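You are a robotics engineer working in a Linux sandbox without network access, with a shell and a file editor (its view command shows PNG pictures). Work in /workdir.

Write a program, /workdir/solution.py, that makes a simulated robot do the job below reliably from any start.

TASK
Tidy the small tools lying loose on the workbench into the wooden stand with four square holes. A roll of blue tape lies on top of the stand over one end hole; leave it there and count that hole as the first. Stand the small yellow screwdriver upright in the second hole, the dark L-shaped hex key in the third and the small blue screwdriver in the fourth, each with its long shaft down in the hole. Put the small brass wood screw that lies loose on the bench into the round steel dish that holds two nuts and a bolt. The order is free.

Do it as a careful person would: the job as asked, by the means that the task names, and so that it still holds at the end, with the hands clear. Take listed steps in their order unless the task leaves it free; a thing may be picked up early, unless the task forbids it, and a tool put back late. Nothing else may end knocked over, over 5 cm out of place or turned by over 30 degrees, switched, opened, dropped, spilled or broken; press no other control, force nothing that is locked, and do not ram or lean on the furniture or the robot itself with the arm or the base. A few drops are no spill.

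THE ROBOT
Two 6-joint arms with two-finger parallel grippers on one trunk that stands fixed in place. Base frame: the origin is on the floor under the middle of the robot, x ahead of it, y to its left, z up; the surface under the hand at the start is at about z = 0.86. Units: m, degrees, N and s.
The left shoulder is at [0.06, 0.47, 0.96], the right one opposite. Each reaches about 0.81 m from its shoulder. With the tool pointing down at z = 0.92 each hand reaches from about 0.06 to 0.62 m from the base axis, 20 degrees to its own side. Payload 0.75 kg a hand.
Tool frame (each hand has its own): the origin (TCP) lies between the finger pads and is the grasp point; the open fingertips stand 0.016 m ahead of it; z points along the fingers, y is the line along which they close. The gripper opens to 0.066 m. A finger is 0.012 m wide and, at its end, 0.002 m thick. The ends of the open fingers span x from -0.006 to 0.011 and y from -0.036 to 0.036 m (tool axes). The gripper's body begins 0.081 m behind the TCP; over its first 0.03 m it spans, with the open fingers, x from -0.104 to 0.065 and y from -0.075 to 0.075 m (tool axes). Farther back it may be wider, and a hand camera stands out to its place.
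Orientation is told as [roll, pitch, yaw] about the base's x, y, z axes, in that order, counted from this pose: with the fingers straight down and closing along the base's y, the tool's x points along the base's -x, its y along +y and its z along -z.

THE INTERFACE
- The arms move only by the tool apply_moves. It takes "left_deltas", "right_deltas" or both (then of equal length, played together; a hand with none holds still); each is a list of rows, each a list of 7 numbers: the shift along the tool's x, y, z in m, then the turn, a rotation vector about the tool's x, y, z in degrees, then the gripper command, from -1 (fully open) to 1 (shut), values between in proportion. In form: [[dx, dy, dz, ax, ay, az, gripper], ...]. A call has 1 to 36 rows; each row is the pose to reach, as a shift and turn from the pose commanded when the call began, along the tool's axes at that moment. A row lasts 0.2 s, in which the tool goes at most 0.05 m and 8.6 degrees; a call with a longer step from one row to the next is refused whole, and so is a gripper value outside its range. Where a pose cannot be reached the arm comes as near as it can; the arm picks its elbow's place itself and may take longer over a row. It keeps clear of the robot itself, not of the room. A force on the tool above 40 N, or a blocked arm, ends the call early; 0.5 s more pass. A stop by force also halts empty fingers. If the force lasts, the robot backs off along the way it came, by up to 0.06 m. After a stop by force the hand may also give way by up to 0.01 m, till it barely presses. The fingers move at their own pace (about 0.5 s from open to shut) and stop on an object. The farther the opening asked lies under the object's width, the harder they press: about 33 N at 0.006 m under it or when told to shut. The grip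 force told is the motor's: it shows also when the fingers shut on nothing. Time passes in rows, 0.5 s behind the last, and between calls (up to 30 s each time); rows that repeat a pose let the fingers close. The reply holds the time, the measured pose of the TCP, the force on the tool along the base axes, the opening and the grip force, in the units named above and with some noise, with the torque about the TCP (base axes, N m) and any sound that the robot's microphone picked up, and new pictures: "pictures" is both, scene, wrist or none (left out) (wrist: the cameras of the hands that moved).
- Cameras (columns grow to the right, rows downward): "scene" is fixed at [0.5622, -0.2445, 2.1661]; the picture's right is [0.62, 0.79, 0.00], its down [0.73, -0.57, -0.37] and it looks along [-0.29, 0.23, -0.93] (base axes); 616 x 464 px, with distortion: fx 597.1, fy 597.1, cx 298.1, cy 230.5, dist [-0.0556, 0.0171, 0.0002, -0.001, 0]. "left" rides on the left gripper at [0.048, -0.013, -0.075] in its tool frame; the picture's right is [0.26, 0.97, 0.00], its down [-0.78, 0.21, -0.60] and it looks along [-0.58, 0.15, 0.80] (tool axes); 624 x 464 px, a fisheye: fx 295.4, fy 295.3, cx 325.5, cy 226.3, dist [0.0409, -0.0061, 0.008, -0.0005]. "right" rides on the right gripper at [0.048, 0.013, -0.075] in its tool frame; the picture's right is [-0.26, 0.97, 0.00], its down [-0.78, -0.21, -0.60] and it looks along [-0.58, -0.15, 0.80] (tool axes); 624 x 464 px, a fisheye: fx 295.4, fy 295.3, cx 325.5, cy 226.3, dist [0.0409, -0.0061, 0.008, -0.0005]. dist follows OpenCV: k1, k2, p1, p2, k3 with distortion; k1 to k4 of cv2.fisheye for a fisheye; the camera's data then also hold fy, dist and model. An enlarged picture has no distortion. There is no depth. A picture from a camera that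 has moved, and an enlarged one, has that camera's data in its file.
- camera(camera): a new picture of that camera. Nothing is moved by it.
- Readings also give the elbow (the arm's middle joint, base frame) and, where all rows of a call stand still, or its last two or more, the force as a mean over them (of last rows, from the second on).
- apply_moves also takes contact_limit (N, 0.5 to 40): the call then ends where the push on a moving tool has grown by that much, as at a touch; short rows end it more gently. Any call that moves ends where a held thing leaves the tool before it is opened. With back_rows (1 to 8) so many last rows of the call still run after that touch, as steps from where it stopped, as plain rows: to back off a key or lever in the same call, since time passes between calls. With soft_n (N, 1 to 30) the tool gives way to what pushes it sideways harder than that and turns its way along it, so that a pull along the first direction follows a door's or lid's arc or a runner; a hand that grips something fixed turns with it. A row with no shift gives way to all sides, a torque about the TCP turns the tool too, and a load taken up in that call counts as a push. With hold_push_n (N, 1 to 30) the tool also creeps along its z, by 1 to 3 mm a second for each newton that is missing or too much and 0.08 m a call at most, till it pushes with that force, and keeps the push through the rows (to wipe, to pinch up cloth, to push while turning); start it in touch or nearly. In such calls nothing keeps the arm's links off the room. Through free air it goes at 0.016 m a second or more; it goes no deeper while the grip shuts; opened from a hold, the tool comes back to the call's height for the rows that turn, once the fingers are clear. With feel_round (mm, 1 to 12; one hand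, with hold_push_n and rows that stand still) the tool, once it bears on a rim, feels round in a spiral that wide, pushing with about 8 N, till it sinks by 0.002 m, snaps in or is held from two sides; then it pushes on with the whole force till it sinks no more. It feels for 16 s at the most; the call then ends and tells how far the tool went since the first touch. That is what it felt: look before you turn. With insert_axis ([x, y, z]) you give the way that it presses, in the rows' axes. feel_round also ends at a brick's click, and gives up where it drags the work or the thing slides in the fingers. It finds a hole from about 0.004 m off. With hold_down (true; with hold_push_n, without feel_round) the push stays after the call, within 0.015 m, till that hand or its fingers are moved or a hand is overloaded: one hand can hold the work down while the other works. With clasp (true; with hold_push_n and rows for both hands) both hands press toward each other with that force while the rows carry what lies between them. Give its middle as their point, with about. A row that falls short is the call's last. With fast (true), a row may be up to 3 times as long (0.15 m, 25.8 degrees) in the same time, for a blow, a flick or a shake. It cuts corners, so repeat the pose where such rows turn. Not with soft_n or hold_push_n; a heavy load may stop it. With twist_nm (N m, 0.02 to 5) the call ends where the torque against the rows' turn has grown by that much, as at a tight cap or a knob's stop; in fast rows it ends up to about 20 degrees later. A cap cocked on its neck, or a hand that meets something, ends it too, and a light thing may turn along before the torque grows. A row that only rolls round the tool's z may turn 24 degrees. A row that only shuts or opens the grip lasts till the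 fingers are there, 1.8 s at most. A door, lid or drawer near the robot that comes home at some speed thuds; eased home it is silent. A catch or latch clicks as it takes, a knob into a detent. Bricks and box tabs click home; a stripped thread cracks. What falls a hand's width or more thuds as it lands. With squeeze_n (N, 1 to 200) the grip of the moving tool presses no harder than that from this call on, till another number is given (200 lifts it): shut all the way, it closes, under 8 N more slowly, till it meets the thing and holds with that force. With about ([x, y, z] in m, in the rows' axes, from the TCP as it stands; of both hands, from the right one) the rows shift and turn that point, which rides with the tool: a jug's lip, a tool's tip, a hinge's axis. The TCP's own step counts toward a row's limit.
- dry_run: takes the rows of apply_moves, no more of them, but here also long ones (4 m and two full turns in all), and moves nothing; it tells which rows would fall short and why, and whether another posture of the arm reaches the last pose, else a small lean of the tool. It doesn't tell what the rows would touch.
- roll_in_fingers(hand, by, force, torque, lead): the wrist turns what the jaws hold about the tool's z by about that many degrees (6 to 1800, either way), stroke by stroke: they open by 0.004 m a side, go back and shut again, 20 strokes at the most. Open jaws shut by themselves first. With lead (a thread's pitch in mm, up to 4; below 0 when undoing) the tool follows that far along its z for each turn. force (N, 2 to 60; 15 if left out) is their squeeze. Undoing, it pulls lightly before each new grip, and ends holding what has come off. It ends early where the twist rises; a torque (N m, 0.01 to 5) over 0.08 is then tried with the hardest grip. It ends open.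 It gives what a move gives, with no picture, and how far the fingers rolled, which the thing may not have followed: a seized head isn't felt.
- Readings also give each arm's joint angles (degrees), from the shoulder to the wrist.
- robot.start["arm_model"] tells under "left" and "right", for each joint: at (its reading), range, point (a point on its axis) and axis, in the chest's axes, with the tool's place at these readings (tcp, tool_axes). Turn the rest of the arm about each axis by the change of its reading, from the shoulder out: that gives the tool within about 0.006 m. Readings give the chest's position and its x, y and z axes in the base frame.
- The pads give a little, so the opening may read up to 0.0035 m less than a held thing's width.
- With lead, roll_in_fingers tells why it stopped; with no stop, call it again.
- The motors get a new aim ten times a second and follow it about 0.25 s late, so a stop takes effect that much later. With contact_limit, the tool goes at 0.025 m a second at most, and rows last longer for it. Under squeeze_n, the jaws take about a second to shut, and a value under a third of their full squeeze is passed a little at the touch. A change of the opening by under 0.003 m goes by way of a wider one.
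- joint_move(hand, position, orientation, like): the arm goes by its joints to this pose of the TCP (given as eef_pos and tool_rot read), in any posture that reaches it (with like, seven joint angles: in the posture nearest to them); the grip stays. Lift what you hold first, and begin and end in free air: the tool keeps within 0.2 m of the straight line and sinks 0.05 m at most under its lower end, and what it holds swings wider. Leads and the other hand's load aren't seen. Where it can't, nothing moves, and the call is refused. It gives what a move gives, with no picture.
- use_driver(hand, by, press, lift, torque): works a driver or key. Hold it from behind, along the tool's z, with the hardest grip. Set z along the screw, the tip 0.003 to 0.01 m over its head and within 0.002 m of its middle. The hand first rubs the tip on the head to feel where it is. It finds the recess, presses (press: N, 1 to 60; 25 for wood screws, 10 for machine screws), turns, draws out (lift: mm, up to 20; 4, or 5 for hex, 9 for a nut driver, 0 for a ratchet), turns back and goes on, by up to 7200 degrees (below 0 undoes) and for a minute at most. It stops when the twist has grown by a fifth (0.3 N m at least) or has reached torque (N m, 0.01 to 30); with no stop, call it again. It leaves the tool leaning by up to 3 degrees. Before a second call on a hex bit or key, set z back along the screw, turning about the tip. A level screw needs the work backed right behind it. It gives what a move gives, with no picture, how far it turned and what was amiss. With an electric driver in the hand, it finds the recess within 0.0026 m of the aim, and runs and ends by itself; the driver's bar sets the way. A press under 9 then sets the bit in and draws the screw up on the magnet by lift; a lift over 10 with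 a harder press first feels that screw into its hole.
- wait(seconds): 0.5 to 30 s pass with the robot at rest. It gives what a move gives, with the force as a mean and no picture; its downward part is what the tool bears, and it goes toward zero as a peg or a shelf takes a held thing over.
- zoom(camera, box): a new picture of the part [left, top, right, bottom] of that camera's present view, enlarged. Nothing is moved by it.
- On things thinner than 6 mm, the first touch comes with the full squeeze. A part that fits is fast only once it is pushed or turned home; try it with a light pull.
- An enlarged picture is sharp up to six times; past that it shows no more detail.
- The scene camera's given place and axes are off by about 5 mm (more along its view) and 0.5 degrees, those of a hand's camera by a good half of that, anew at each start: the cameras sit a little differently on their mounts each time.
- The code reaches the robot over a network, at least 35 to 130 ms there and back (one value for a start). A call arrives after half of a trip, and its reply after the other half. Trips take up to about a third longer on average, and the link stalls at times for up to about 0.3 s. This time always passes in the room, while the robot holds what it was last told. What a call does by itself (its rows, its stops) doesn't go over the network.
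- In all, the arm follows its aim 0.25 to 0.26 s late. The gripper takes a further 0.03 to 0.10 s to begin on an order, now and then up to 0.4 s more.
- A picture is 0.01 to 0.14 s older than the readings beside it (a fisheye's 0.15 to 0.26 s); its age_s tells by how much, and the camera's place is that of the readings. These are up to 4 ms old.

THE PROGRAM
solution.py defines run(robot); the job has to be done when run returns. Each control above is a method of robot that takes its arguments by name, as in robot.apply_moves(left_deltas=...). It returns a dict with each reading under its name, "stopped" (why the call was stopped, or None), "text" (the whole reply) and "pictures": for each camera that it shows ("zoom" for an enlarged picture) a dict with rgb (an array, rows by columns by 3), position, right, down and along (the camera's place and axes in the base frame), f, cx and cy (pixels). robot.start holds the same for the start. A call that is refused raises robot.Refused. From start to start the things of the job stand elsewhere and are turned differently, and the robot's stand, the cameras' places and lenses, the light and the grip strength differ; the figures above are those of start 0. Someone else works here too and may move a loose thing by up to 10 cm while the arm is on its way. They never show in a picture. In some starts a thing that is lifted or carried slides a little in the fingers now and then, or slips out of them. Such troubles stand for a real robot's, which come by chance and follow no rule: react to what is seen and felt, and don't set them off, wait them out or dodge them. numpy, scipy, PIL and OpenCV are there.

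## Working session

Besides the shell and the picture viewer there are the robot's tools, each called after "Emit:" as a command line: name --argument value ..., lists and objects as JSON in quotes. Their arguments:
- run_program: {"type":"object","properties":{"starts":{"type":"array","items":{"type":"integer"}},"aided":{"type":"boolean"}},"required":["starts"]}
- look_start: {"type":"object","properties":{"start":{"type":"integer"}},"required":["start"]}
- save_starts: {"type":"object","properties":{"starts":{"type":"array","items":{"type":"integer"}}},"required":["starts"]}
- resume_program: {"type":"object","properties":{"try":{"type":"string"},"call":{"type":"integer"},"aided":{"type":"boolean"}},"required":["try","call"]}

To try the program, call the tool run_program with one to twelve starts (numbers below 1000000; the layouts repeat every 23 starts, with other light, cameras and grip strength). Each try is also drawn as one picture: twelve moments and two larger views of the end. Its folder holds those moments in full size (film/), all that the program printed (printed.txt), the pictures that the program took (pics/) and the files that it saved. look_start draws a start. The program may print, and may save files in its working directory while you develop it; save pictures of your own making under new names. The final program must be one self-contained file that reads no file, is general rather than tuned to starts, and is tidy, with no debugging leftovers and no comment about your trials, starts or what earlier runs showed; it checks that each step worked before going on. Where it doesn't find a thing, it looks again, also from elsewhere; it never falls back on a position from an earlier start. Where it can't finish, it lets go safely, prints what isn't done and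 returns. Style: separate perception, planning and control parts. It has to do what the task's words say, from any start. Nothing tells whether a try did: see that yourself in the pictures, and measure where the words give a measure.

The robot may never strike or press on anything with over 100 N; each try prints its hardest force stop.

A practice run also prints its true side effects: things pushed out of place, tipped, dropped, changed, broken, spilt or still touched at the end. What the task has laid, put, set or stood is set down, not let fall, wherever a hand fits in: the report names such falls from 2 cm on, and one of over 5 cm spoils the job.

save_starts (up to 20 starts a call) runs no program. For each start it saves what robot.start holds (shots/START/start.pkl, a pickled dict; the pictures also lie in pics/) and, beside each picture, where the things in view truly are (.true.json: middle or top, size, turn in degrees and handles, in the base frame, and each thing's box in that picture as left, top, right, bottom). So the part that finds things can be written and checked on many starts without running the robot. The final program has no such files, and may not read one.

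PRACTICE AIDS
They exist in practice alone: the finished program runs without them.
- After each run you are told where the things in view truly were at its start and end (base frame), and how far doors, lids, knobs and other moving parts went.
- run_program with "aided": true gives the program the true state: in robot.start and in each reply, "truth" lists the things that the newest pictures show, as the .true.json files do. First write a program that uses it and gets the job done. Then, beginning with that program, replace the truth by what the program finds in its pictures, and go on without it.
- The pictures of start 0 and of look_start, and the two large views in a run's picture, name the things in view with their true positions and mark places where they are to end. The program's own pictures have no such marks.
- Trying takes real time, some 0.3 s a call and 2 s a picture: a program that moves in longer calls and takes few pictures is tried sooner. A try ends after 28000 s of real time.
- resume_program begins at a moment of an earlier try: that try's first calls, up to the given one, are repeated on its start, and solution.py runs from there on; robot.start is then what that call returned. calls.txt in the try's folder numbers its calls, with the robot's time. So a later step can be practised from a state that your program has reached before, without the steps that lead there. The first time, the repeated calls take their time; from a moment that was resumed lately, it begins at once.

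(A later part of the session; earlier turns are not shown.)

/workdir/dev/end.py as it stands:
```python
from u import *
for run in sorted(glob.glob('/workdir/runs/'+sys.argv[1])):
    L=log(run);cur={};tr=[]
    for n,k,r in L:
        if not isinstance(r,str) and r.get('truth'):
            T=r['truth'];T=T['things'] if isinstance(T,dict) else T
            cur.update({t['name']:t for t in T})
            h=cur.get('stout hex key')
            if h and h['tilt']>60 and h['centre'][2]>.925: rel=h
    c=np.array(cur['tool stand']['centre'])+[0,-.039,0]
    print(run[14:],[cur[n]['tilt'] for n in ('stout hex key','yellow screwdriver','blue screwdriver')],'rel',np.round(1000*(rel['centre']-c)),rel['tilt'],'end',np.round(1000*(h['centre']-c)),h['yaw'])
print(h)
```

Emit:
run_program --starts '[70,73,78,79,81,88,65,66]' --aided true

```text
start 70: the program ran to its end; ended at 534 s after 308 calls; force stops 0; side effects: none; picture: runs/012_start70/film.png
truly, at the start (base frame, m): blue screwdriver middle [0.309, -0.34, 0.868], turned 88.0 degrees; fourth hole of the tool stand top [0.5, -0.076, 0.872], turned -90.0 degrees; stout hex key middle [0.395, 0.104, 0.863], turned 16.0 degrees; third hole of the tool stand top [0.5, -0.009, 0.872], turned -90.0 degrees; yellow screwdriver middle [0.354, 0.209, 0.87], turned -50.0 degrees; second hole of the tool stand top [0.5, 0.058, 0.872], turned -90.0 degrees; brass wood screw middle [0.501, 0.276, 0.863], turned 144.0 degrees; steel parts dish middle [0.396, 0.443, 0.881], turned 9.0 degrees; tool stand middle [0.5, 0.03, 0.905], turned -90.0 degrees; insulating tape middle [0.5, 0.125, 0.959], turned -90.0 degrees; nut middle [0.387, 0.423, 0.878], turned 14.0 degrees; nut middle [0.414, 0.43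, 0.878], turned 19.0 degrees; bolt middle [0.393, 0.465, 0.883], turned 9.0 degrees; right screw middle [0.605, 0.015, 0.909], turned to 0.0 degrees (shut -1080.0, open 0.0); left screw middle [0.605, 0.095, 0.917], turned to -1080.0 degrees (shut -1080.0, open 0.0); pine block middle [0.605, -0.185, 0.895], turned -90.0 degrees
truly, at the end (base frame, m): blue screwdriver middle [0.505, -0.081, 0.949], turned 132.0 degrees; fourth hole of the tool stand top [0.5, -0.076, 0.872], turned -90.0 degrees; stout hex key middle [0.505, 0.003, 0.917], turned 8.0 degrees; third hole of the tool stand top [0.5, -0.009, 0.872], turned -90.0 degrees; yellow screwdriver middle [0.504, 0.058, 0.944], turned -178.0 degrees; second hole of the tool stand top [0.5, 0.058, 0.872], turned -90.0 degrees; brass wood screw middle [0.371, 0.435, 0.877], turned 20.0 degrees; steel parts dish middle [0.396, 0.443, 0.881], turned 9.0 degrees; vice jaw middle [0.303, -0.73, 0.93], slid to 0.0 (shut 0.0, open 0.08); vice screw bar middle [0.228, -0.73, 0.906], turned to 0.0 degrees (shut 0.0, open 200.0); big screwdriver middle [0.305, 0.692, 0.896], turned -172.0 degrees; ash tool handle middle [0.213, 0.782, 0.896], turned -78.0 degrees; split chisel handle middle [0.265, 0.721, 0.884], turned 6.0 degrees; oak chisel middle [0.338, 0.766, 0.901], turned 21.0 degrees; maroon screwdriver middle [0.326, 0.712, 0.889], turned -172.0 degrees; long chisel middle [0.348, 0.692, 0.887], turned 180.0 degrees
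truly, parts that move: right screw turns from -1080 (shut) to 0 (open) degrees: 0 at the start, 0 to 0 on the way, 0 at the end; left screw turns from -1080 (shut) to 0 (open) degrees: -1080 at the start, -1080 to -1080 on the way, -1080 at the end; nail slides from 0 (shut) to 29 (open) mm: 0 at the start, 0 to 0 on the way, 0 at the end; left screw thread slides from -8 (shut) to 0 (open) mm: -7.5 at the start, -7.5 to -7.5 on the way, -7.5 at the end; vice jaw slides from 0 (shut) to 80 (open) mm: 0 at the start, 0 to 0 on the way, 0 at the end; vice screw bar turns from 0 (shut) to 200 (open) degrees: 0 at the start, 0 to 0 on the way, 0 at the end
Everything is put away.

start 73: the program ran to its end; ended at 477 s after 277 calls; force stops 0; side effects: none; picture: runs/012_start73/film.png
truly, at the start (base frame, m): blue screwdriver middle [0.51, -0.28, 0.868], turned 79.0 degrees; fourth hole of the tool stand top [0.5, -0.126, 0.872], turned -90.0 degrees; stout hex key middle [0.407, -0.109, 0.863], turned -77.0 degrees; third hole of the tool stand top [0.5, -0.059, 0.872], turned -90.0 degrees; yellow screwdriver middle [0.33, 0.219, 0.87], turned 111.0 degrees; second hole of the tool stand top [0.5, 0.008, 0.872], turned -90.0 degrees; brass wood screw middle [0.417, 0.156, 0.863], turned 86.0 degrees; steel parts dish middle [0.416, 0.473, 0.881], turned -98.0 degrees; insulating tape middle [0.5, 0.075, 0.959], turned -90.0 degrees; tool stand middle [0.5, -0.02, 0.905], turned -90.0 degrees; nail middle [0.605, -0.18, 0.946], slid to 0.0 (shut 0.0, open 0.029); right screw middle [0.605, -0.035, 0.909], turned to 0.0 degrees (shut -1080.0, open 0.0); left screw middle [0.605, 0.045, 0.917], turned to -1080.0 degrees (shut -1080.0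, open 0.0); beech block with a brass plate middle [0.605, 0.005, 0.883], turned -90.0 degrees; bent pin middle [0.615, -0.238, 0.937], turned -90.0 degrees; pine block middle [0.605, -0.235, 0.895], turned -90.0 degrees
truly, at the end (base frame, m): blue screwdriver middle [0.505, -0.132, 0.949], turned 142.0 degrees; third hole of the tool stand top [0.5, -0.059, 0.872], turned -90.0 degrees; yellow screwdriver middle [0.504, 0.009, 0.944], turned -178.0 degrees; second hole of the tool stand top [0.5, 0.008, 0.872], turned -90.0 degrees; brass wood screw middle [0.416, 0.447, 0.877], turned 100.0 degrees; steel parts dish middle [0.416, 0.473, 0.881], turned -98.0 degrees; vice jaw middle [0.302, -0.78, 0.93], slid to 0.0 (shut 0.0, open 0.08); ash tool handle middle [0.213, 0.732, 0.896], turned -78.0 degrees; vice screw bar middle [0.228, -0.78, 0.906], turned to 0.0 degrees (shut 0.0, open 200.0); stubby screwdriver middle [0.241, 0.768, 0.886], turned 97.0 degrees; split chisel handle middle [0.265, 0.671, 0.884], turned 6.0 degrees; big screwdriver middle [0.305, 0.642, 0.896], turned -172.0 degrees; oak chisel middle [0.338, 0.716, 0.901], turned 21.0 degrees; wide chisel middle [0.335, 0.696, 0.882], turned 178.0 degrees; orange pliers middle [0.362, 0.744, 0.899], turned -155.0 degrees; orange pliers handle middle [0.344, 0.744, 0.898], turned to 0.0 degrees (shut 0.0, open 28.0)
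truly, parts that move: nail slides from 0 (shut) to 29 (open) mm: 0 at the start, 0 to 0 on the way, 0 at the end; right screw turns from -1080 (shut) to 0 (open) degrees: 0 at the start, 0 to 0 on the way, 0 at the end; left screw turns from -1080 (shut) to 0 (open) degrees: -1080 at the start, -1080 to -1080 on the way, -1080 at the end; left screw thread slides from -8 (shut) to 0 (open) mm: -7.5 at the start, -7.5 to -7.5 on the way, -7.5 at the end; vice jaw slides from 0 (shut) to 80 (open) mm: 0 at the start, 0 to 0 on the way, 0 at the end; vice screw bar turns from 0 (shut) to 200 (open) degrees: 0 at the start, 0 to 0 on the way, 0 at the end; orange pliers handle turns from 0 (shut) to 28 (open) degrees: 0 at the start, 0 to 0 on the way, 0 at the end
Mishap: the hex key is not where it was seen.
Everything is put away.

start 78: the program ran to its end; ended at 436 s after 252 calls; force stops 0; side effects: none; picture: runs/012_start78/film.png
truly, at the start (base frame, m): blue screwdriver middle [0.399, -0.31, 0.868], turned 7.0 degrees; fourth hole of the tool stand top [0.45, -0.076, 0.872], turned -90.0 degrees; stout hex key middle [0.354, 0.027, 0.863], turned 116.0 degrees; third hole of the tool stand top [0.45, -0.009, 0.872], turned -90.0 degrees; yellow screwdriver middle [0.307, 0.224, 0.87], turned -126.0 degrees; brass wood screw middle [0.553, 0.191, 0.863], turned -177.0 degrees; steel parts dish middle [0.332, 0.441, 0.881], turned -50.0 degrees; tool stand middle [0.45, 0.03, 0.905], turned -90.0 degrees; insulating tape middle [0.45, 0.125, 0.959], turned -90.0 degrees; nail middle [0.555, -0.13, 0.946], slid to 0.0 (shut 0.0, open 0.029); right screw middle [0.555, 0.015, 0.909], turned to 0.0 degrees (shut -1080.0, open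 0.0); nut middle [0.33, 0.418, 0.878], turned -40.0 degrees; nut middle [0.311, 0.439, 0.878], turned -45.0 degrees; left screw middle [0.555, 0.095, 0.917], turned to -1080.0 degrees (shut -1080.0, open 0.0); pine block middle [0.555, -0.185, 0.895], turned -90.0 degrees; beech block with a brass plate middle [0.555, 0.055, 0.883], turned -90.0 degrees
truly, at the end (base frame, m): blue screwdriver middle [0.456, -0.082, 0.949], turned 137.0 degrees; third hole of the tool stand top [0.45, -0.009, 0.872], turned -90.0 degrees; yellow screwdriver middle [0.454, 0.055, 0.944], turned 177.0 degrees; brass wood screw middle [0.314, 0.46, 0.877], turned -39.0 degrees; steel parts dish middle [0.332, 0.441, 0.881], turned -50.0 degrees; vice jaw middle [0.252, -0.73, 0.93], slid to 0.0 (shut 0.0, open 0.08); vice screw bar middle [0.178, -0.73, 0.906], turned to 0.0 degrees (shut 0.0, open 200.0); big screwdriver middle [0.255, 0.692, 0.896], turned -172.0 degrees; split chisel handle middle [0.215, 0.721, 0.884], turned 6.0 degrees; oak chisel middle [0.288, 0.766, 0.901], turned 21.0 degrees; ash tool handle middle [0.163, 0.782, 0.896], turned -78.0 degrees; long chisel middle [0.298, 0.692, 0.887], turned 180.0 degrees; wide chisel middle [0.285, 0.746, 0.882], turned 178.0 degrees; stubby screwdriver middle [0.191, 0.818, 0.886], turned 97.0 degrees; orange pliers middle [0.312, 0.794, 0.899], turned -155.0 degrees; orange pliers handle middle [0.294, 0.794, 0.898], turned to 0.0 degrees (shut 0.0, open 28.0)
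truly, parts that move: nail slides from 0 (shut) to 29 (open) mm: 0 at the start, 0 to 0 on the way, 0 at the end; right screw turns from -1080 (shut) to 0 (open) degrees: 0 at the start, 0 to 0 on the way, 0 at the end; left screw turns from -1080 (shut) to 0 (open) degrees: -1080 at the start, -1080 to -1080 on the way, -1080 at the end; vice jaw slides from 0 (shut) to 80 (open) mm: 0 at the start, 0 to 0 on the way, 0 at the end; vice screw bar turns from 0 (shut) to 200 (open) degrees: 0 at the start, 0 to 0 on the way, 0 at the end; left screw thread slides from -8 (shut) to 0 (open) mm: -7.5 at the start, -7.5 to -7.5 on the way, -7.5 at the end; orange pliers handle turns from 0 (shut) to 28 (open) degrees: 0 at the start, 0 to 0 on the way, 0 at the end
Everything is put away.

start 79: the program ran to its end; ended at 456 s after 256 calls; force stops 0; side effects: none; picture: runs/012_start79/film.png
truly, at the start (base frame, m): blue screwdriver middle [0.469, -0.304, 0.868], turned 88.0 degrees; fourth hole of the tool stand top [0.45, -0.076, 0.872], turned -90.0 degrees; stout hex key middle [0.353, 0.176, 0.863], turned 80.0 degrees; third hole of the tool stand top [0.45, -0.009, 0.872], turned -90.0 degrees; yellow screwdriver middle [0.293, 0.13, 0.87], turned 98.0 degrees; second hole of the tool stand top [0.45, 0.058, 0.872], turned -90.0 degrees; brass wood screw middle [0.477, 0.225, 0.863], turned -107.0 degrees; steel parts dish middle [0.335, 0.473, 0.881], turned -138.0 degrees; insulating tape middle [0.45, 0.125, 0.959], turned -90.0 degrees; tool stand middle [0.45, 0.03, 0.905], turned -90.0 degrees; bolt middle [0.35, 0.457, 0.883], turned -138.0 degrees; nut middle [0.312, 0.474, 0.878], turned -128.0 degrees; left screw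 middle [0.555, 0.095, 0.917], turned to -1080.0 degrees (shut -1080.0, open 0.0); oilstone middle [0.552, 0.33, 0.876], turned -90.0 degrees; nut middle [0.332, 0.494, 0.878], turned -133.0 degrees; right screw middle [0.555, 0.015, 0.909], turned to 0.0 degrees (shut -1080.0, open 0.0)
truly, at the end (base frame, m): blue screwdriver middle [0.456, -0.077, 0.949], turned 163.0 degrees; stout hex key middle [0.459, 0.004, 0.919], turned -18.0 degrees; third hole of the tool stand top [0.45, -0.009, 0.872], turned -90.0 degrees; yellow screwdriver middle [0.454, 0.057, 0.944], turned -180.0 degrees; second hole of the tool stand top [0.45, 0.058, 0.872], turned -90.0 degrees; brass wood screw middle [0.315, 0.443, 0.877], turned -139.0 degrees; steel parts dish middle [0.335, 0.473, 0.881], turned -138.0 degrees; vice jaw middle [0.253, -0.73, 0.93], slid to 0.0 (shut 0.0, open 0.08); vice screw bar middle [0.178, -0.73, 0.906], turned to 0.0 degrees (shut 0.0, open 200.0); big screwdriver middle [0.255, 0.692, 0.896], turned -172.0 degrees; oak chisel middle [0.288, 0.766, 0.901], turned 21.0 degrees; split chisel handle middle [0.215, 0.721, 0.884], turned 6.0 degrees; long chisel middle [0.298, 0.692, 0.887], turned 180.0 degrees; ash tool handle middle [0.163, 0.782, 0.896], turned -78.0 degrees; wide chisel middle [0.285, 0.746, 0.882], turned 178.0 degrees; orange pliers middle [0.311, 0.794, 0.899], turned -155.0 degrees
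truly, parts that move: left screw turns from -1080 (shut) to 0 (open) degrees: -1080 at the start, -1080 to -1080 on the way, -1080 at the end; right screw turns from -1080 (shut) to 0 (open) degrees: 0 at the start, 0 to 0 on the way, 0 at the end; nail slides from 0 (shut) to 29 (open) mm: 0 at the start, 0 to 0 on the way, 0 at the end; left screw thread slides from -8 (shut) to 0 (open) mm: -7.5 at the start, -7.5 to -7.5 on the way, -7.5 at the end; vice jaw slides from 0 (shut) to 80 (open) mm: 0 at the start, 0 to 0 on the way, 0 at the end; vice screw bar turns from 0 (shut) to 200 (open) degrees: 0 at the start, 0 to 0 on the way, 0 at the end
Everything is put away.

start 81: the program ran to its end; ended at 577 s after 319 calls; force stops 0; side effects: none; picture: runs/012_start81/film.png
truly, at the start (base frame, m): blue screwdriver middle [0.372, -0.177, 0.868], turned 146.0 degrees; fourth hole of the tool stand top [0.45, -0.076, 0.872], turned -90.0 degrees; stout hex key middle [0.373, 0.154, 0.863], turned 70.0 degrees; third hole of the tool stand top [0.45, -0.009, 0.872], turned -90.0 degrees; yellow screwdriver middle [0.288, 0.199, 0.87], turned -64.0 degrees; second hole of the tool stand top [0.45, 0.058, 0.872], turned -90.0 degrees; brass wood screw middle [0.444, 0.288, 0.863], turned -105.0 degrees; steel parts dish middle [0.356, 0.448, 0.881], turned 123.0 degrees; nut middle [0.378, 0.448, 0.878], turned 128.0 degrees; bolt middle [0.338, 0.436, 0.883], turned 123.0 degrees; nut middle [0.361, 0.47, 0.878], turned 133.0 degrees; oilstone middle [0.552, 0.33, 0.876], turned -90.0 degrees; tool stand middle [0.45, 0.03, 0.905], turned -90.0 degrees; insulating tape middle [0.45, 0.125, 0.959], turned -90.0 degrees; nail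 middle [0.555, -0.13, 0.946], slid to 0.0 (shut 0.0, open 0.029); paring chisel middle [0.635, 0.31, 0.87], turned 84.0 degrees
truly, at the end (base frame, m): blue screwdriver middle [0.456, -0.077, 0.949], turned 172.0 degrees; fourth hole of the tool stand top [0.45, -0.076, 0.872], turned -90.0 degrees; stout hex key middle [0.439, 0.006, 0.918], turned 91.0 degrees; third hole of the tool stand top [0.45, -0.009, 0.872], turned -90.0 degrees; yellow screwdriver middle [0.446, 0.059, 0.944], turned 0.0 degrees; brass wood screw middle [0.337, 0.474, 0.877], turned -60.0 degrees; steel parts dish middle [0.356, 0.448, 0.881], turned 123.0 degrees; vice jaw middle [0.252, -0.73, 0.93], slid to 0.0 (shut 0.0, open 0.08); vice screw bar middle [0.178, -0.73, 0.906], turned to 0.0 degrees (shut 0.0, open 200.0); big screwdriver middle [0.255, 0.692, 0.896], turned -172.0 degrees; oak chisel middle [0.288, 0.766, 0.901], turned 21.0 degrees; split chisel handle middle [0.215, 0.721, 0.884], turned 6.0 degrees; maroon screwdriver middle [0.276, 0.712, 0.889], turned -172.0 degrees; long chisel middle [0.298, 0.692, 0.887], turned 180.0 degrees; ash tool handle middle [0.163, 0.782, 0.896], turned -78.0 degrees; wide chisel middle [0.285, 0.746, 0.882], turned 178.0 degrees
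truly, parts that move: nail slides from 0 (shut) to 29 (open) mm: 0 at the start, 0 to 0 on the way, 0 at the end; left screw turns from -1080 (shut) to 0 (open) degrees: -1080 at the start, -1080 to -1080 on the way, -1080 at the end; right screw turns from -1080 (shut) to 0 (open) degrees: 0 at the start, 0 to 0 on the way, 0 at the end; left screw thread slides from -8 (shut) to 0 (open) mm: -7.5 at the start, -7.5 to -7.5 on the way, -7.5 at the end; vice jaw slides from 0 (shut) to 80 (open) mm: 0 at the start, 0 to 0 on the way, 0 at the end; vice screw bar turns from 0 (shut) to 200 (open) degrees: 0 at the start, 0 to 0 on the way, 0 at the end
Everything is put away.

start 88: the program ran to its end; ended at 424 s after 245 calls; force stops 0; side effects: none; picture: runs/012_start88/film.png
truly, at the start (base frame, m): blue screwdriver middle [0.334, -0.146, 0.868], turned 32.0 degrees; fourth hole of the tool stand top [0.4, -0.026, 0.872], turned -90.0 degrees; stout hex key middle [0.321, 0.187, 0.863], turned 100.0 degrees; yellow screwdriver middle [0.283, 0.351, 0.87], turned -4.0 degrees; brass wood screw middle [0.398, 0.27, 0.863], turned 66.0 degrees; steel parts dish middle [0.284, 0.513, 0.881], turned -179.0 degrees; oilstone middle [0.502, 0.38, 0.876], turned -90.0 degrees; bolt middle [0.284, 0.491, 0.883], turned -179.0 degrees; nut middle [0.296, 0.531, 0.878], turned -174.0 degrees; insulating tape middle [0.4, 0.175, 0.959], turned -90.0 degrees; nut middle [0.268, 0.529, 0.878], turned -169.0 degrees; paring chisel middle [0.585, 0.36, 0.87], turned 84.0 degrees; wedge carton middle [0.571, 0.593, 0.918], turned -111.0 degrees; vice jaw middle [0.203, -0.68, 0.93], slid to 0.0 (shut 0.0, open 0.08); left screw middle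 [0.505, 0.145, 0.917], turned to -1080.0 degrees (shut -1080.0, open 0.0); mortar lump middle [0.464, -0.486, 0.865], turned 10.0 degrees
truly, at the end (base frame, m): blue screwdriver middle [0.394, -0.02, 0.949], turned -55.0 degrees; stout hex key middle [0.406, 0.049, 0.918], turned 1.0 degrees; yellow screwdriver middle [0.399, 0.104, 0.944], turned 101.0 degrees; brass wood screw middle [0.32, 0.513, 0.877], turned -180.0 degrees; steel parts dish middle [0.284, 0.513, 0.881], turned -179.0 degrees; vice jaw middle [0.203, -0.68, 0.93], slid to 0.0 (shut 0.0, open 0.08); big screwdriver middle [0.205, 0.742, 0.896], turned -172.0 degrees; vice screw bar middle [0.128, -0.68, 0.906], turned to 0.0 degrees (shut 0.0, open 200.0); long chisel middle [0.248, 0.742, 0.887], turned 180.0 degrees; oak chisel middle [0.238, 0.816, 0.901], turned 21.0 degrees; split chisel handle middle [0.165, 0.771, 0.884], turned 6.0 degrees; clear screwdriver middle [0.318, 0.772, 0.893], turned 172.0 degrees; wide chisel middle [0.235, 0.796, 0.882], turned 178.0 degrees; orange pliers middle [0.261, 0.844, 0.899], turned -155.0 degrees; orange pliers handle middle [0.244, 0.844, 0.898], turned to 0.0 degrees (shut 0.0, open 28.0); tool tub middle [0.234, 0.85, 0.902], turned -90.0 degrees
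truly, parts that move: vice jaw slides from 0 (shut) to 80 (open) mm: 0 at the start, 0 to 0 on the way, 0 at the end; left screw turns from -1080 (shut) to 0 (open) degrees: -1080 at the start, -1080 to -1080 on the way, -1080 at the end; right screw turns from -1080 (shut) to 0 (open) degrees: 0 at the start, 0 to 0 on the way, 0 at the end; nail slides from 0 (shut) to 29 (open) mm: 0 at the start, 0 to 0 on the way, 0 at the end; left screw thread slides from -8 (shut) to 0 (open) mm: -7.5 at the start, -7.5 to -7.5 on the way, -7.5 at the end; vice screw bar turns from 0 (shut) to 200 (open) degrees: 0 at the start, 0 to 0 on the way, 0 at the end; orange pliers handle turns from 0 (shut) to 28 (open) degrees: 0 at the start, 0 to 0 on the way, 0 at the end
Everything is put away.

start 65: the program ran to its end; ended at 429 s after 246 calls; force stops 0; side effects: none; picture: runs/012_start65/film.png
truly, at the start (base frame, m): blue screwdriver middle [0.334, -0.146, 0.868], turned 32.0 degrees; fourth hole of the tool stand top [0.4, -0.026, 0.872], turned -90.0 degrees; stout hex key middle [0.321, 0.187, 0.863], turned 100.0 degrees; third hole of the tool stand top [0.4, 0.041, 0.872], turned -90.0 degrees; yellow screwdriver middle [0.283, 0.351, 0.87], turned -4.0 degrees; second hole of the tool stand top [0.4, 0.108, 0.872], turned -90.0 degrees; brass wood screw middle [0.398, 0.27, 0.863], turned 66.0 degrees; steel parts dish middle [0.284, 0.513, 0.881], turned -179.0 degrees; bolt middle [0.284, 0.491, 0.883], turned -179.0 degrees; nut middle [0.296, 0.531, 0.878], turned -174.0 degrees; nut middle [0.268, 0.529, 0.878], turned -169.0 degrees; oilstone middle [0.502, 0.38, 0.876], turned -90.0 degrees; insulating tape middle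 [0.4, 0.175, 0.959], turned -90.0 degrees; vice jaw middle [0.203, -0.68, 0.93], slid to 0.0 (shut 0.0, open 0.08); wedge carton middle [0.571, 0.593, 0.918], turned -111.0 degrees; mortar lump middle [0.464, -0.486, 0.865], turned 10.0 degrees
truly, at the end (base frame, m): blue screwdriver middle [0.394, -0.032, 0.949], turned 45.0 degrees; fourth hole of the tool stand top [0.4, -0.026, 0.872], turned -90.0 degrees; stout hex key middle [0.412, 0.052, 0.918], turned 1.0 degrees; third hole of the tool stand top [0.4, 0.041, 0.872], turned -90.0 degrees; yellow screwdriver middle [0.404, 0.109, 0.943], turned -178.0 degrees; second hole of the tool stand top [0.4, 0.108, 0.872], turned -90.0 degrees; brass wood screw middle [0.259, 0.513, 0.877], turned 0.0 degrees; steel parts dish middle [0.284, 0.513, 0.881], turned -179.0 degrees; vice jaw middle [0.203, -0.68, 0.93], slid to 0.0 (shut 0.0, open 0.08); big screwdriver middle [0.205, 0.742, 0.896], turned -172.0 degrees; vice screw bar middle [0.128, -0.68, 0.906], turned to 0.0 degrees (shut 0.0, open 200.0); long chisel middle [0.248, 0.742, 0.887], turned 180.0 degrees; oak chisel middle [0.238, 0.816, 0.901], turned 21.0 degrees; split chisel handle middle [0.165, 0.771, 0.884], turned 6.0 degrees; clear screwdriver middle [0.318, 0.772, 0.893], turned 172.0 degrees; wide chisel middle [0.235, 0.796, 0.882], turned 178.0 degrees
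truly, parts that move: vice jaw slides from 0 (shut) to 80 (open) mm: 0 at the start, 0 to 0 on the way, 0 at the end; nail slides from 0 (shut) to 29 (open) mm: 0 at the start, 0 to 0 on the way, 0 at the end; left screw turns from -1080 (shut) to 0 (open) degrees: -1080 at the start, -1080 to -1080 on the way, -1080 at the end; right screw turns from -1080 (shut) to 0 (open) degrees: 0 at the start, 0 to 0 on the way, 0 at the end; left screw thread slides from -8 (shut) to 0 (open) mm: -7.5 at the start, -7.5 to -7.5 on the way, -7.5 at the end; vice screw bar turns from 0 (shut) to 200 (open) degrees: 0 at the start, 0 to 0 on the way, 0 at the end
Everything is put away.

start 66: the program ran to its end; ended at 615 s after 355 calls; force stops 0; side effects: none; picture: runs/012_start66/film.png
truly, at the start (base frame, m): blue screwdriver middle [0.342, -0.241, 0.868], turned 47.0 degrees; fourth hole of the tool stand top [0.4, -0.076, 0.872], turned -90.0 degrees; stout hex key middle [0.269, -0.085, 0.863], turned 4.0 degrees; third hole of the tool stand top [0.4, -0.009, 0.872], turned -90.0 degrees; yellow screwdriver middle [0.233, 0.164, 0.87], turned 74.0 degrees; second hole of the tool stand top [0.4, 0.058, 0.872], turned -90.0 degrees; brass wood screw middle [0.335, 0.3, 0.863], turned -103.0 degrees; steel parts dish middle [0.291, 0.435, 0.881], turned 71.0 degrees; insulating tape middle [0.4, 0.125, 0.959], turned -90.0 degrees; tool stand middle [0.4, 0.03, 0.905], turned -90.0 degrees; nail middle [0.505, -0.13, 0.946], slid to 0.0 (shut 0.0, open 0.029); left screw middle [0.505, 0.095, 0.917], turned to -1080.0 degrees (shut -1080.0, open 0.0); oilstone middle [0.502, 0.33, 0.876], turned -90.0 degrees; nut middle [0.304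, 0.418, 0.878], turned 76.0 degrees; right screw middle [0.505, 0.015, 0.909], turned to 0.0 degrees (shut -1080.0, open 0.0); nut middle [0.311, 0.445, 0.878], turned 81.0 degrees
truly, at the end (base frame, m): blue screwdriver middle [0.406, -0.07, 0.949], turned -144.0 degrees; fourth hole of the tool stand top [0.4, -0.076, 0.872], turned -90.0 degrees; stout hex key middle [0.408, 0.0, 0.918], turned -32.0 degrees; yellow screwdriver middle [0.396, 0.057, 0.944], turned 2.0 degrees; second hole of the tool stand top [0.4, 0.058, 0.872], turned -90.0 degrees; brass wood screw middle [0.298, 0.464, 0.877], turned -119.0 degrees; steel parts dish middle [0.291, 0.435, 0.881], turned 70.0 degrees; vice jaw middle [0.203, -0.73, 0.93], slid to 0.0 (shut 0.0, open 0.08); big screwdriver middle [0.205, 0.692, 0.896], turned -172.0 degrees; oak chisel middle [0.238, 0.766, 0.901], turned 21.0 degrees; maroon screwdriver middle [0.226, 0.712, 0.889], turned -172.0 degrees; long chisel middle [0.248, 0.692, 0.887], turned 180.0 degrees; orange pliers middle [0.261, 0.794, 0.899], turned -155.0 degrees; vice screw bar middle [0.128, -0.73, 0.906], turned to 0.0 degrees (shut 0.0, open 200.0); split chisel handle middle [0.165, 0.721, 0.884], turned 6.0 degrees; orange pliers handle middle [0.244, 0.794, 0.898], turned to 0.0 degrees (shut 0.0, open 28.0)
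truly, parts that move: nail slides from 0 (shut) to 29 (open) mm: 0 at the start, 0 to 0 on the way, 0 at the end; left screw turns from -1080 (shut) to 0 (open) degrees: -1080 at the start, -1080 to -1080 on the way, -1080 at the end; right screw turns from -1080 (shut) to 0 (open) degrees: 0 at the start, 0 to 0 on the way, 0 at the end; left screw thread slides from -8 (shut) to 0 (open) mm: -7.5 at the start, -7.5 to -7.5 on the way, -7.5 at the end; vice jaw slides from 0 (shut) to 80 (open) mm: 0 at the start, 0 to 0 on the way, 0 at the end; vice screw bar turns from 0 (shut) to 200 (open) degrees: 0 at the start, 0 to 0 on the way, 0 at the end; orange pliers handle turns from 0 (shut) to 28 (open) degrees: 0 at the start, 0 to 0 on the way, 0 at the end
Mishap: the hex key is not where it was seen.
Everything is put away.
```

```bash
cd /workdir && grep -E "TRACE|STOP|Mishap|REFUSED" runs/012_start*/dbg.txt | cut -c1-220; python dev/end.py '012_*' | cut -c1-220; ls runs/012_start78 runs/012_start78/film; ls runs/012_start78/pics | tail -8; df -h /workdir | tail -1
```

```text
runs/012_start66/dbg.txt:[93] PRINT Mishap: the hex key is not where it was seen.
runs/012_start73/dbg.txt:[46] PRINT Mishap: the hex key is not where it was seen.
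012_start65 [90, 84, 94] rel [ 2. 12. 32.] 90 end [12. 11. 13.] 1.0
012_start66 [82, 94, 84] rel [ 2. 12. 28.] 90 end [ 8.  9. 13.] -32.0
012_start70 [82, 85, 84] rel [ 3. 13. 26.] 88 end [ 5. 12. 12.] 8.0
012_start73 [82, 86, 84] rel [ 3. 13. 26.] 90 end [ 8. 12. 13.] -24.0
012_start78 [82, 85, 84] rel [ 3. 11. 32.] 89 end [ 8. 10. 13.] -28.0
012_start79 [85, 87, 84] rel [ 6. 13. 28.] 90 end [ 9. 13. 14.] -18.0
012_start81 [90, 95, 85] rel [-5. 15. 30.] 89 end [-11.  15.  13.] 91.0
012_start88 [90, 89, 93] rel [ 3. 11. 34.] 90 end [ 6.  8. 13.] 1.0
{'name': 'stout hex key', 'centre': [0.406, 0.049, 0.918], 'size': [0.093, 0.015, 0.006], 'yaw': 1.0, 'tilt': 90, 'foot_top_z': [0.872, 0.965]}
runs/012_start78:
calls.txt
dbg.txt
film
film.png
log.pkl
pics
printed.txt
solution.py
views.pkl

runs/012_start78/film:
00_0s.png
01_19s.png
02_72s.png
03_90s.png
04_108s.png
05_139s.png
06_173s.png
07_220s.png
08_268s.png
09_314s.png
10_391s.png
11_436s.png
284_zoom.json
284_zoom.png
286_zoom.json
286_zoom.png
287_zoom.json
287_zoom.png
288_zoom.json
288_zoom.png
/dev/vda        252G  6.5G   75G   8% /
```

View /workdir/runs/012_start78/film.png

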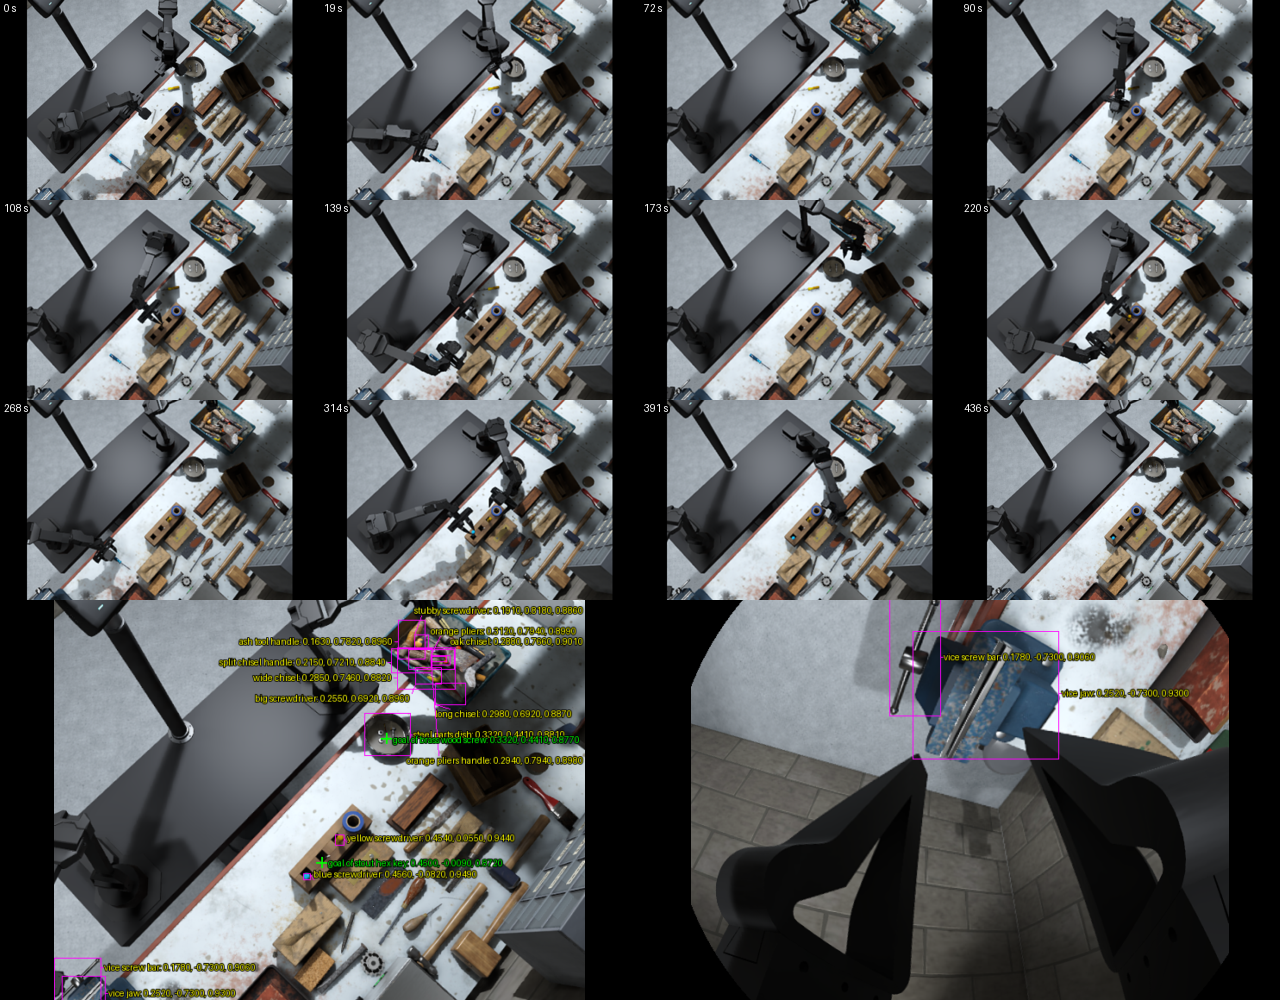

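```bash
cd /workdir && grep -E "STOP|Mishap" runs/0{07,08,09,10,11}_start*/dbg.txt | cut -c1-200 | tail -40; cat src/b_calibration.py
```

```text
runs/007_start0/dbg.txt:[89] STOP ['stops so far: 1, the hardest at 40 N', 'stopped in row 1 (right hand): the force on the tool passed its limit at 40 N (the readings are from after the stop); the co
runs/008_start6/dbg.txt:[170] STOP ['stops so far: 1, the hardest at 40 N', 'stopped in row 1 (right hand): the force on the tool passed its limit at 40 N (the readings are from after the stop); the c
runs/009_start13/dbg.txt:[49] PRINT Mishap: the hex key is not where it was seen.
runs/009_start14/dbg.txt:[44] PRINT Mishap: the hex key is not where it was seen.
runs/009_start4/dbg.txt:[89] PRINT Mishap: no hand can get at the hex key.
runs/009_start4/dbg.txt:[99] PRINT Mishap: no hand can get at the hex key.
runs/009_start4/dbg.txt:[109] PRINT Mishap: no hand can get at the hex key.
runs/009_start4/dbg.txt:[344] PRINT Mishap: the hex key slipped out of the fingers.
runs/009_start4/dbg.txt:[345] STOP ['stopped in row 1 (left hand): the held thing left the tool; the commanded pose is now the measured one']
runs/009_start4/dbg.txt:[345] PRINT Mishap: a move was stopped: stopped in row 1 (left hand): the held thing left the tool; the commanded pose is now the measured one.
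runs/009_start6/dbg.txt:[146] STOP ['stops so far: 1, the hardest at 40 N', 'stopped in row 1 (right hand): the force on the tool passed its limit at 40 N (the readings are from after the stop); the c
runs/009_start9/dbg.txt:[176] PRINT Mishap: no hand can get at the brass screw.
runs/009_start9/dbg.txt:[189] PRINT Mishap: no hand can get at the brass screw.
runs/009_start9/dbg.txt:[202] PRINT Mishap: no hand can get at the brass screw.
runs/009_start9/dbg.txt:[215] PRINT Mishap: no hand can get at the brass screw.
runs/009_start9/dbg.txt:[228] PRINT Mishap: no hand can get at the brass screw.
runs/009_start9/dbg.txt:[241] PRINT Mishap: no hand can get at the brass screw.
runs/009_start9/dbg.txt:[254] PRINT Mishap: no hand can get at the brass screw.
runs/009_start9/dbg.txt:[267] PRINT Mishap: no hand can get at the brass screw.
runs/009_start9/dbg.txt:[280] PRINT Mishap: no hand can get at the brass screw.
runs/010_start20/dbg.txt:[93] PRINT Mishap: the hex key is not where it was seen.
runs/010_start20/dbg.txt:[146] PRINT Mishap: the fingers missed the hex key.
runs/010_start21/dbg.txt:[196] STOP ['stops so far: 1, the hardest at 40 N', 'stopped in row 1 (right hand): the force on the tool passed its limit at 40 N (the readings are from after the stop); the 
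runs/011_start47/dbg.txt:[96] STOP ['stopped in row 17 (left hand): the held thing left the tool; the commanded pose is now the measured one']
runs/011_start47/dbg.txt:[96] PRINT Mishap: a move was stopped: stopped in row 17 (left hand): the held thing left the tool; the commanded pose is now the measured one.
runs/011_start59/dbg.txt:[96] PRINT Mishap: the hex key is not where it was seen.
runs/011_start61/dbg.txt:[45] PRINT Mishap: the hex key is not where it was seen.


# ======================================================================================
# Perception: where the hands and the cameras truly are
# ======================================================================================

FINGERTIP_CORNERS = np.array([[0.0098, -0.033, 0.016], [0.0098, 0.033, 0.016]])


def small_motion(values):
    return pose(turn(values[:3]), values[3:])


def find_fingertips(views, mount):
    """Pixels of the open fingers' corners, which stay dark while the background changes."""
    brightest = np.max([view.rgb.mean(-1) for view in views], axis=0).astype(np.float32)
    half, scale, corners = 28, 6, []
    for corner in FINGERTIP_CORNERS:
        outward = corner + [0.001, -0.001 * np.sign(corner[1]), 0]
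        guess, beyond = views[0].pixels(place(inverse(mount), [corner, outward]))
        patch = cv2.getRectSubPix(brightest, (2 * half, 2 * half), tuple(guess))
        patch = cv2.resize(patch, None, fx=scale, fy=scale, interpolation=cv2.INTER_CUBIC)
        labels, count = ndimage.label(patch < np.percentile(patch, [3, 70]).mean())
        if count == 0:
            return None
        rows, columns = np.nonzero(labels == 1 + np.argmax(np.bincount(labels.ravel())[1:]))
        spots = (np.column_stack([columns, rows]) + 0.5) / scale - half
        spot = spots[np.argmax(spots @ (beyond - guess))]
        if np.abs(spot).max() > half - 1:
            return None
        corners.append(guess + spot)
    return np.array(corners)


def bench_features(view):
    """SIFT features of a view, taken from its projection onto the bench."""
    step, corner = 0.001, np.array([0.2, -0.6, BENCH_Z + 0.02])
    rows, columns = np.mgrid[:750, :1250].astype(np.float32)
    pixels = view.project(corner + step * np.dstack([rows, columns, 0 * rows])).astype(np.float32)
    flat = cv2.remap(view.rgb, pixels, None, cv2.INTER_CUBIC)
    dark = cv2.morphologyEx(np.uint8(flat.max(-1) < 75), cv2.MORPH_OPEN, np.ones((15, 15)))
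    usable = cv2.erode(np.uint8(view.shows(pixels, 3) & (dark == 0)), np.ones((13, 13)))
    sift = cv2.SIFT_create(1500, contrastThreshold=0.015)
    keys, looks = sift.detectAndCompute(cv2.cvtColor(flat, cv2.COLOR_RGB2GRAY), usable)
    if len(keys) < 10:
        return None
    places = corner + step * np.array([[key.pt[1], key.pt[0], 0] for key in keys])
    return places, view.local_rays(view.project(places)), looks, np.radians([key.angle for key in keys])


def track_features(views):
    """For each sighting of a feature that several views share: its view, its track and its ray in the camera."""
    features = {i: found for i, found in enumerate(map(bench_features, views)) if found is not None}
    counts = [len(found[0]) for found in features.values()]
    firsts = dict(zip(features, np.cumsum([0] + counts)))
    matcher, links = cv2.BFMatcher(), []
    for (i, one), (j, other) in itertools.combinations(features.items(), 2):
        if gap(views[i].frame, views[j].frame)[0] < 0.04:
            continue
        pairs = [(best.queryIdx, best.trainIdx) for best, second in matcher.knnMatch(one[2], other[2], k=2)
                 if best.distance < 0.7 * second.distance]
        links += [(firsts[i] + a, firsts[j] + b) for a, b in pairs
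                  if np.linalg.norm(one[0][a] - other[0][b]) < 0.1 and abs(wrap(one[3][a] - other[3][b])) < 0.4]
    if len(links) < 100:
        return None
    graph = sparse.coo_matrix((np.ones(len(links)), np.transpose(links)), shape=(sum(counts),) * 2)
    tracks = sparse.csgraph.connected_components(graph, directed=False)[1]
    shared = np.bincount(tracks)[tracks] > 1
    rays = np.vstack([found[1] for found in features.values()])
    return np.repeat(list(features), counts)[shared], np.unique(tracks[shared], return_inverse=True)[1], rays[shared]


class Bundle:
    """Rays of tracked features, which meet in points when the cameras' poses are right."""

    def __init__(self, views, tracks, rays):
        self.views, self.tracks, self.rays = views, tracks, rays
        self.adder = sparse.csr_matrix((np.ones(len(tracks)), (tracks, np.arange(len(tracks)))))
        self.weights, self.misses, self.points = np.ones(len(tracks)), None, None

    def total(self, values):
        return (self.adder @ values.reshape(len(values), -1)).reshape(-1, *values.shape[1:])

    def equations(self, frames, softness):
        """Normal equations for a small turn and shift of each view; misses over softness pixels count less."""
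        eyes, rays = frames[self.views, :3, 3], np.einsum("nij,nj->ni", frames[self.views, :3, :3], self.rays)
        across = np.eye(3) - rays[:, :, None] * rays[:, None, :]
        for _ in range(4):
            pull = across * self.weights[:, None, None]
            slack = np.linalg.inv(self.total(pull) + 1e-9 * np.eye(3))
            self.points = (slack @ self.total(pull @ eyes[..., None]))[..., 0]
            sight = self.points[self.tracks] - eyes
            depths = np.maximum((sight * rays).sum(1), 0.1)
            offsets = sight - depths[:, None] * rays
            pixel = np.minimum(depths, 0.3) / 300
            self.misses = np.linalg.norm(offsets, axis=1) / pixel
            self.weights = 2 / pixel ** 2 / (1 + (self.misses / softness) ** 2)
        slopes = np.concatenate([depths[:, None, None] * np.cross(np.eye(3), rays[:, None, :]), -across], axis=2)
        count, place_of = len(rays), np.arange(len(rays) + 1)
        by_view = sparse.bsr_matrix((slopes, self.views, place_of), shape=(3 * count, 6 * len(frames)))
        pulled = sparse.bsr_matrix((pull @ slopes, self.views, place_of), shape=by_view.shape)
        by_point = (sparse.kron(self.adder, np.eye(3)) @ pulled).toarray()
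        eased_off = (slack @ by_point.reshape(len(slack), 3, -1)).reshape(by_point.shape)
        return (by_view.T @ pulled).toarray() - by_point.T @ eased_off, pulled.T @ offsets.ravel()


def bench_level(points):
    """The height of the lowest level on which many of the points lie, or None."""
    heights = points[np.abs(points[:, 2] - BENCH_Z) < 0.04, 2]
    crowd = np.array([np.sum(np.abs(heights - height) < 0.001) for height in heights])
    if len(heights) == 0 or crowd.max() < 15:
        return None
    lowest = heights[crowd > 0.3 * crowd.max()].min()
    return np.median(heights[np.abs(heights - lowest - 0.001) < 0.003])


class Calibration:
    """Offsets of the arms' joints and feet and of the cameras' mounts, fitted to what the cameras see.

    Heights are counted so that the bench top, as it is measured, lies at BENCH_Z.
    """

    JOINTS = {"left": slice(0, 6), "right": slice(6, 12)}
    MOUNTS = {"left": slice(12, 18), "right": slice(18, 24), "scene": slice(24, 30)}
    FEET = {"left": slice(30, 33), "right": slice(33, 36)}
    SPREAD = np.concatenate([np.radians([0.5, 0.5, 0.5, 3, 3, 3] * 2), [0.005, 0.005, 0.005, 0.003, 0.003, 0.005] * 2,
                             [0.009, 0.009, 0.009, 0.005, 0.005, 0.012], [0.003] * 6])
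    JITTER = np.array([0.001, 0.001, 0.001, 0.0005, 0.0005, 0.0005])

    def __init__(self, start):
        self.start = start
        self.read_chains = {hand: Chain(start, hand) for hand in SIDE}
        self.given_mounts = {hand: inverse(read_pose(start, hand)) @ View(start["pictures"][hand]).given
                             for hand in SIDE}
        self.rise, self.landmarks = np.zeros(3), np.zeros((0, 3))
        self.adopt(np.zeros(len(self.SPREAD)))

    def adopt(self, values):
        self.values = values
        self.chains = {hand: Chain(self.start, hand, values[self.JOINTS[hand]], values[self.FEET[hand]] + self.rise)
                       for hand in SIDE}

    def mount(self, hand):
        return self.given_mounts[hand] @ small_motion(self.values[self.MOUNTS[hand]])

    def correction(self, hand, joints):
        """The motion that takes a hand from where it is read to where it is."""
        return self.chains[hand].forward(joints)[0] @ inverse(self.read_chains[hand].forward(joints)[0])

    def camera_frame(self, camera, given, joints):
        frame = given @ small_motion(self.values[self.MOUNTS[camera]])
        return shifted(frame, self.rise) if camera == "scene" else self.correction(camera, joints) @ frame

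    def predict(self, values, shots, tips):
        """Under these values: the views' poses, and by how many pixels the fingertips miss their pictures."""
        self.adopt(values)
        frames = np.array([self.camera_frame(camera, view.given, joints) for camera, view, joints in shots])
        misses = [view.pixels(place(inverse(self.mount(hand)), FINGERTIP_CORNERS)) - corners
                  for hand, view, corners in tips]
        return frames, np.ravel(misses)

    def fit(self, shots):
        """Fits to (camera, view, joints) taken with open fingers; tells whether the views then agree."""
        tracks = track_features([view for _, view, _ in shots])
        if tracks is None:
            return False
        bundle, tips = Bundle(*tracks), []
        for hand in SIDE:
            views = [view for camera, view, _ in shots if camera == hand]
            corners = find_fingertips(views, self.given_mounts[hand])
            if corners is not None:
                tips.append((hand, views[0], corners))
        cameras = np.array([camera for camera, _, _ in shots])
        spread = np.concatenate([self.SPREAD, np.outer(np.where(cameras == "scene", 1e-3, 1), self.JITTER).ravel()])
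        known = len(self.values)
        state = np.concatenate([self.values, np.zeros(6 * len(shots))])
        for softness in (30, 20, 10, 5, 3, 2, 1, 1, 0.7, 0.5, 0.5, 0.5):
            frames, tip_misses = self.predict(state[:known], shots, tips)
            slope, tip_slope = np.eye(6 * len(shots), len(state), known), np.zeros((len(tip_misses), len(state)))
            for i, step in enumerate(1e-5 * np.eye(known)):
                moved, moved_misses = self.predict(state[:known] + step, shots, tips)
                turns = turn_of(moved[:, :3, :3] @ frames[:, :3, :3].transpose(0, 2, 1))
                slope[:, i] = np.hstack([turns, (moved - frames)[:, :3, 3]]).ravel() / 1e-5
                tip_slope[:, i] = (moved_misses - tip_misses) / 1e-5
            for frame, jitter in zip(frames, state[known:].reshape(-1, 6)):
                frame[:] = pose(turn(jitter[:3]) @ frame[:3, :3], frame[:3, 3] + jitter[3:])
            stiffness, force = bundle.equations(frames, softness)
            state = state - np.linalg.solve(
                slope.T @ stiffness @ slope + 2 * tip_slope.T @ tip_slope + np.diag(spread ** -2),
                slope.T @ force + 2 * tip_slope.T @ tip_misses + state / spread ** 2)
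        sightings = bundle.total(1.0 * (bundle.misses < 1))
        level = bench_level(bundle.points[sightings >= 3]) or BENCH_Z
        self.rise = self.rise + (BENCH_Z - level) * UP
        self.landmarks = bundle.points[sightings >= 2] + (BENCH_Z - level) * UP
        for (_, view, _), frame in zip(shots, self.predict(state[:known], shots, tips)[0]):
            view.frame = frame
        agree = [bundle.misses[cameras[bundle.views] == camera] < 1 for camera in self.MOUNTS]
        dbg("calibration", [(len(s), round(float(s.mean()), 2)) for s in agree], tip_misses.round(1), level, "jitter", 1000 * state[known:].reshape(-1, 6)[cameras != "scene"].std(0))
        dbg(np.degrees(self.values[:12]).round(2), *[np.r_[np.degrees(self.values[m][:3]), 1000 * self.values[m][3:]].round(1) for m in self.MOUNTS.values()], self.values[30:] * 1000)
        return all(share.sum() > 100 and share.mean() > 0.5 for share in agree)
```

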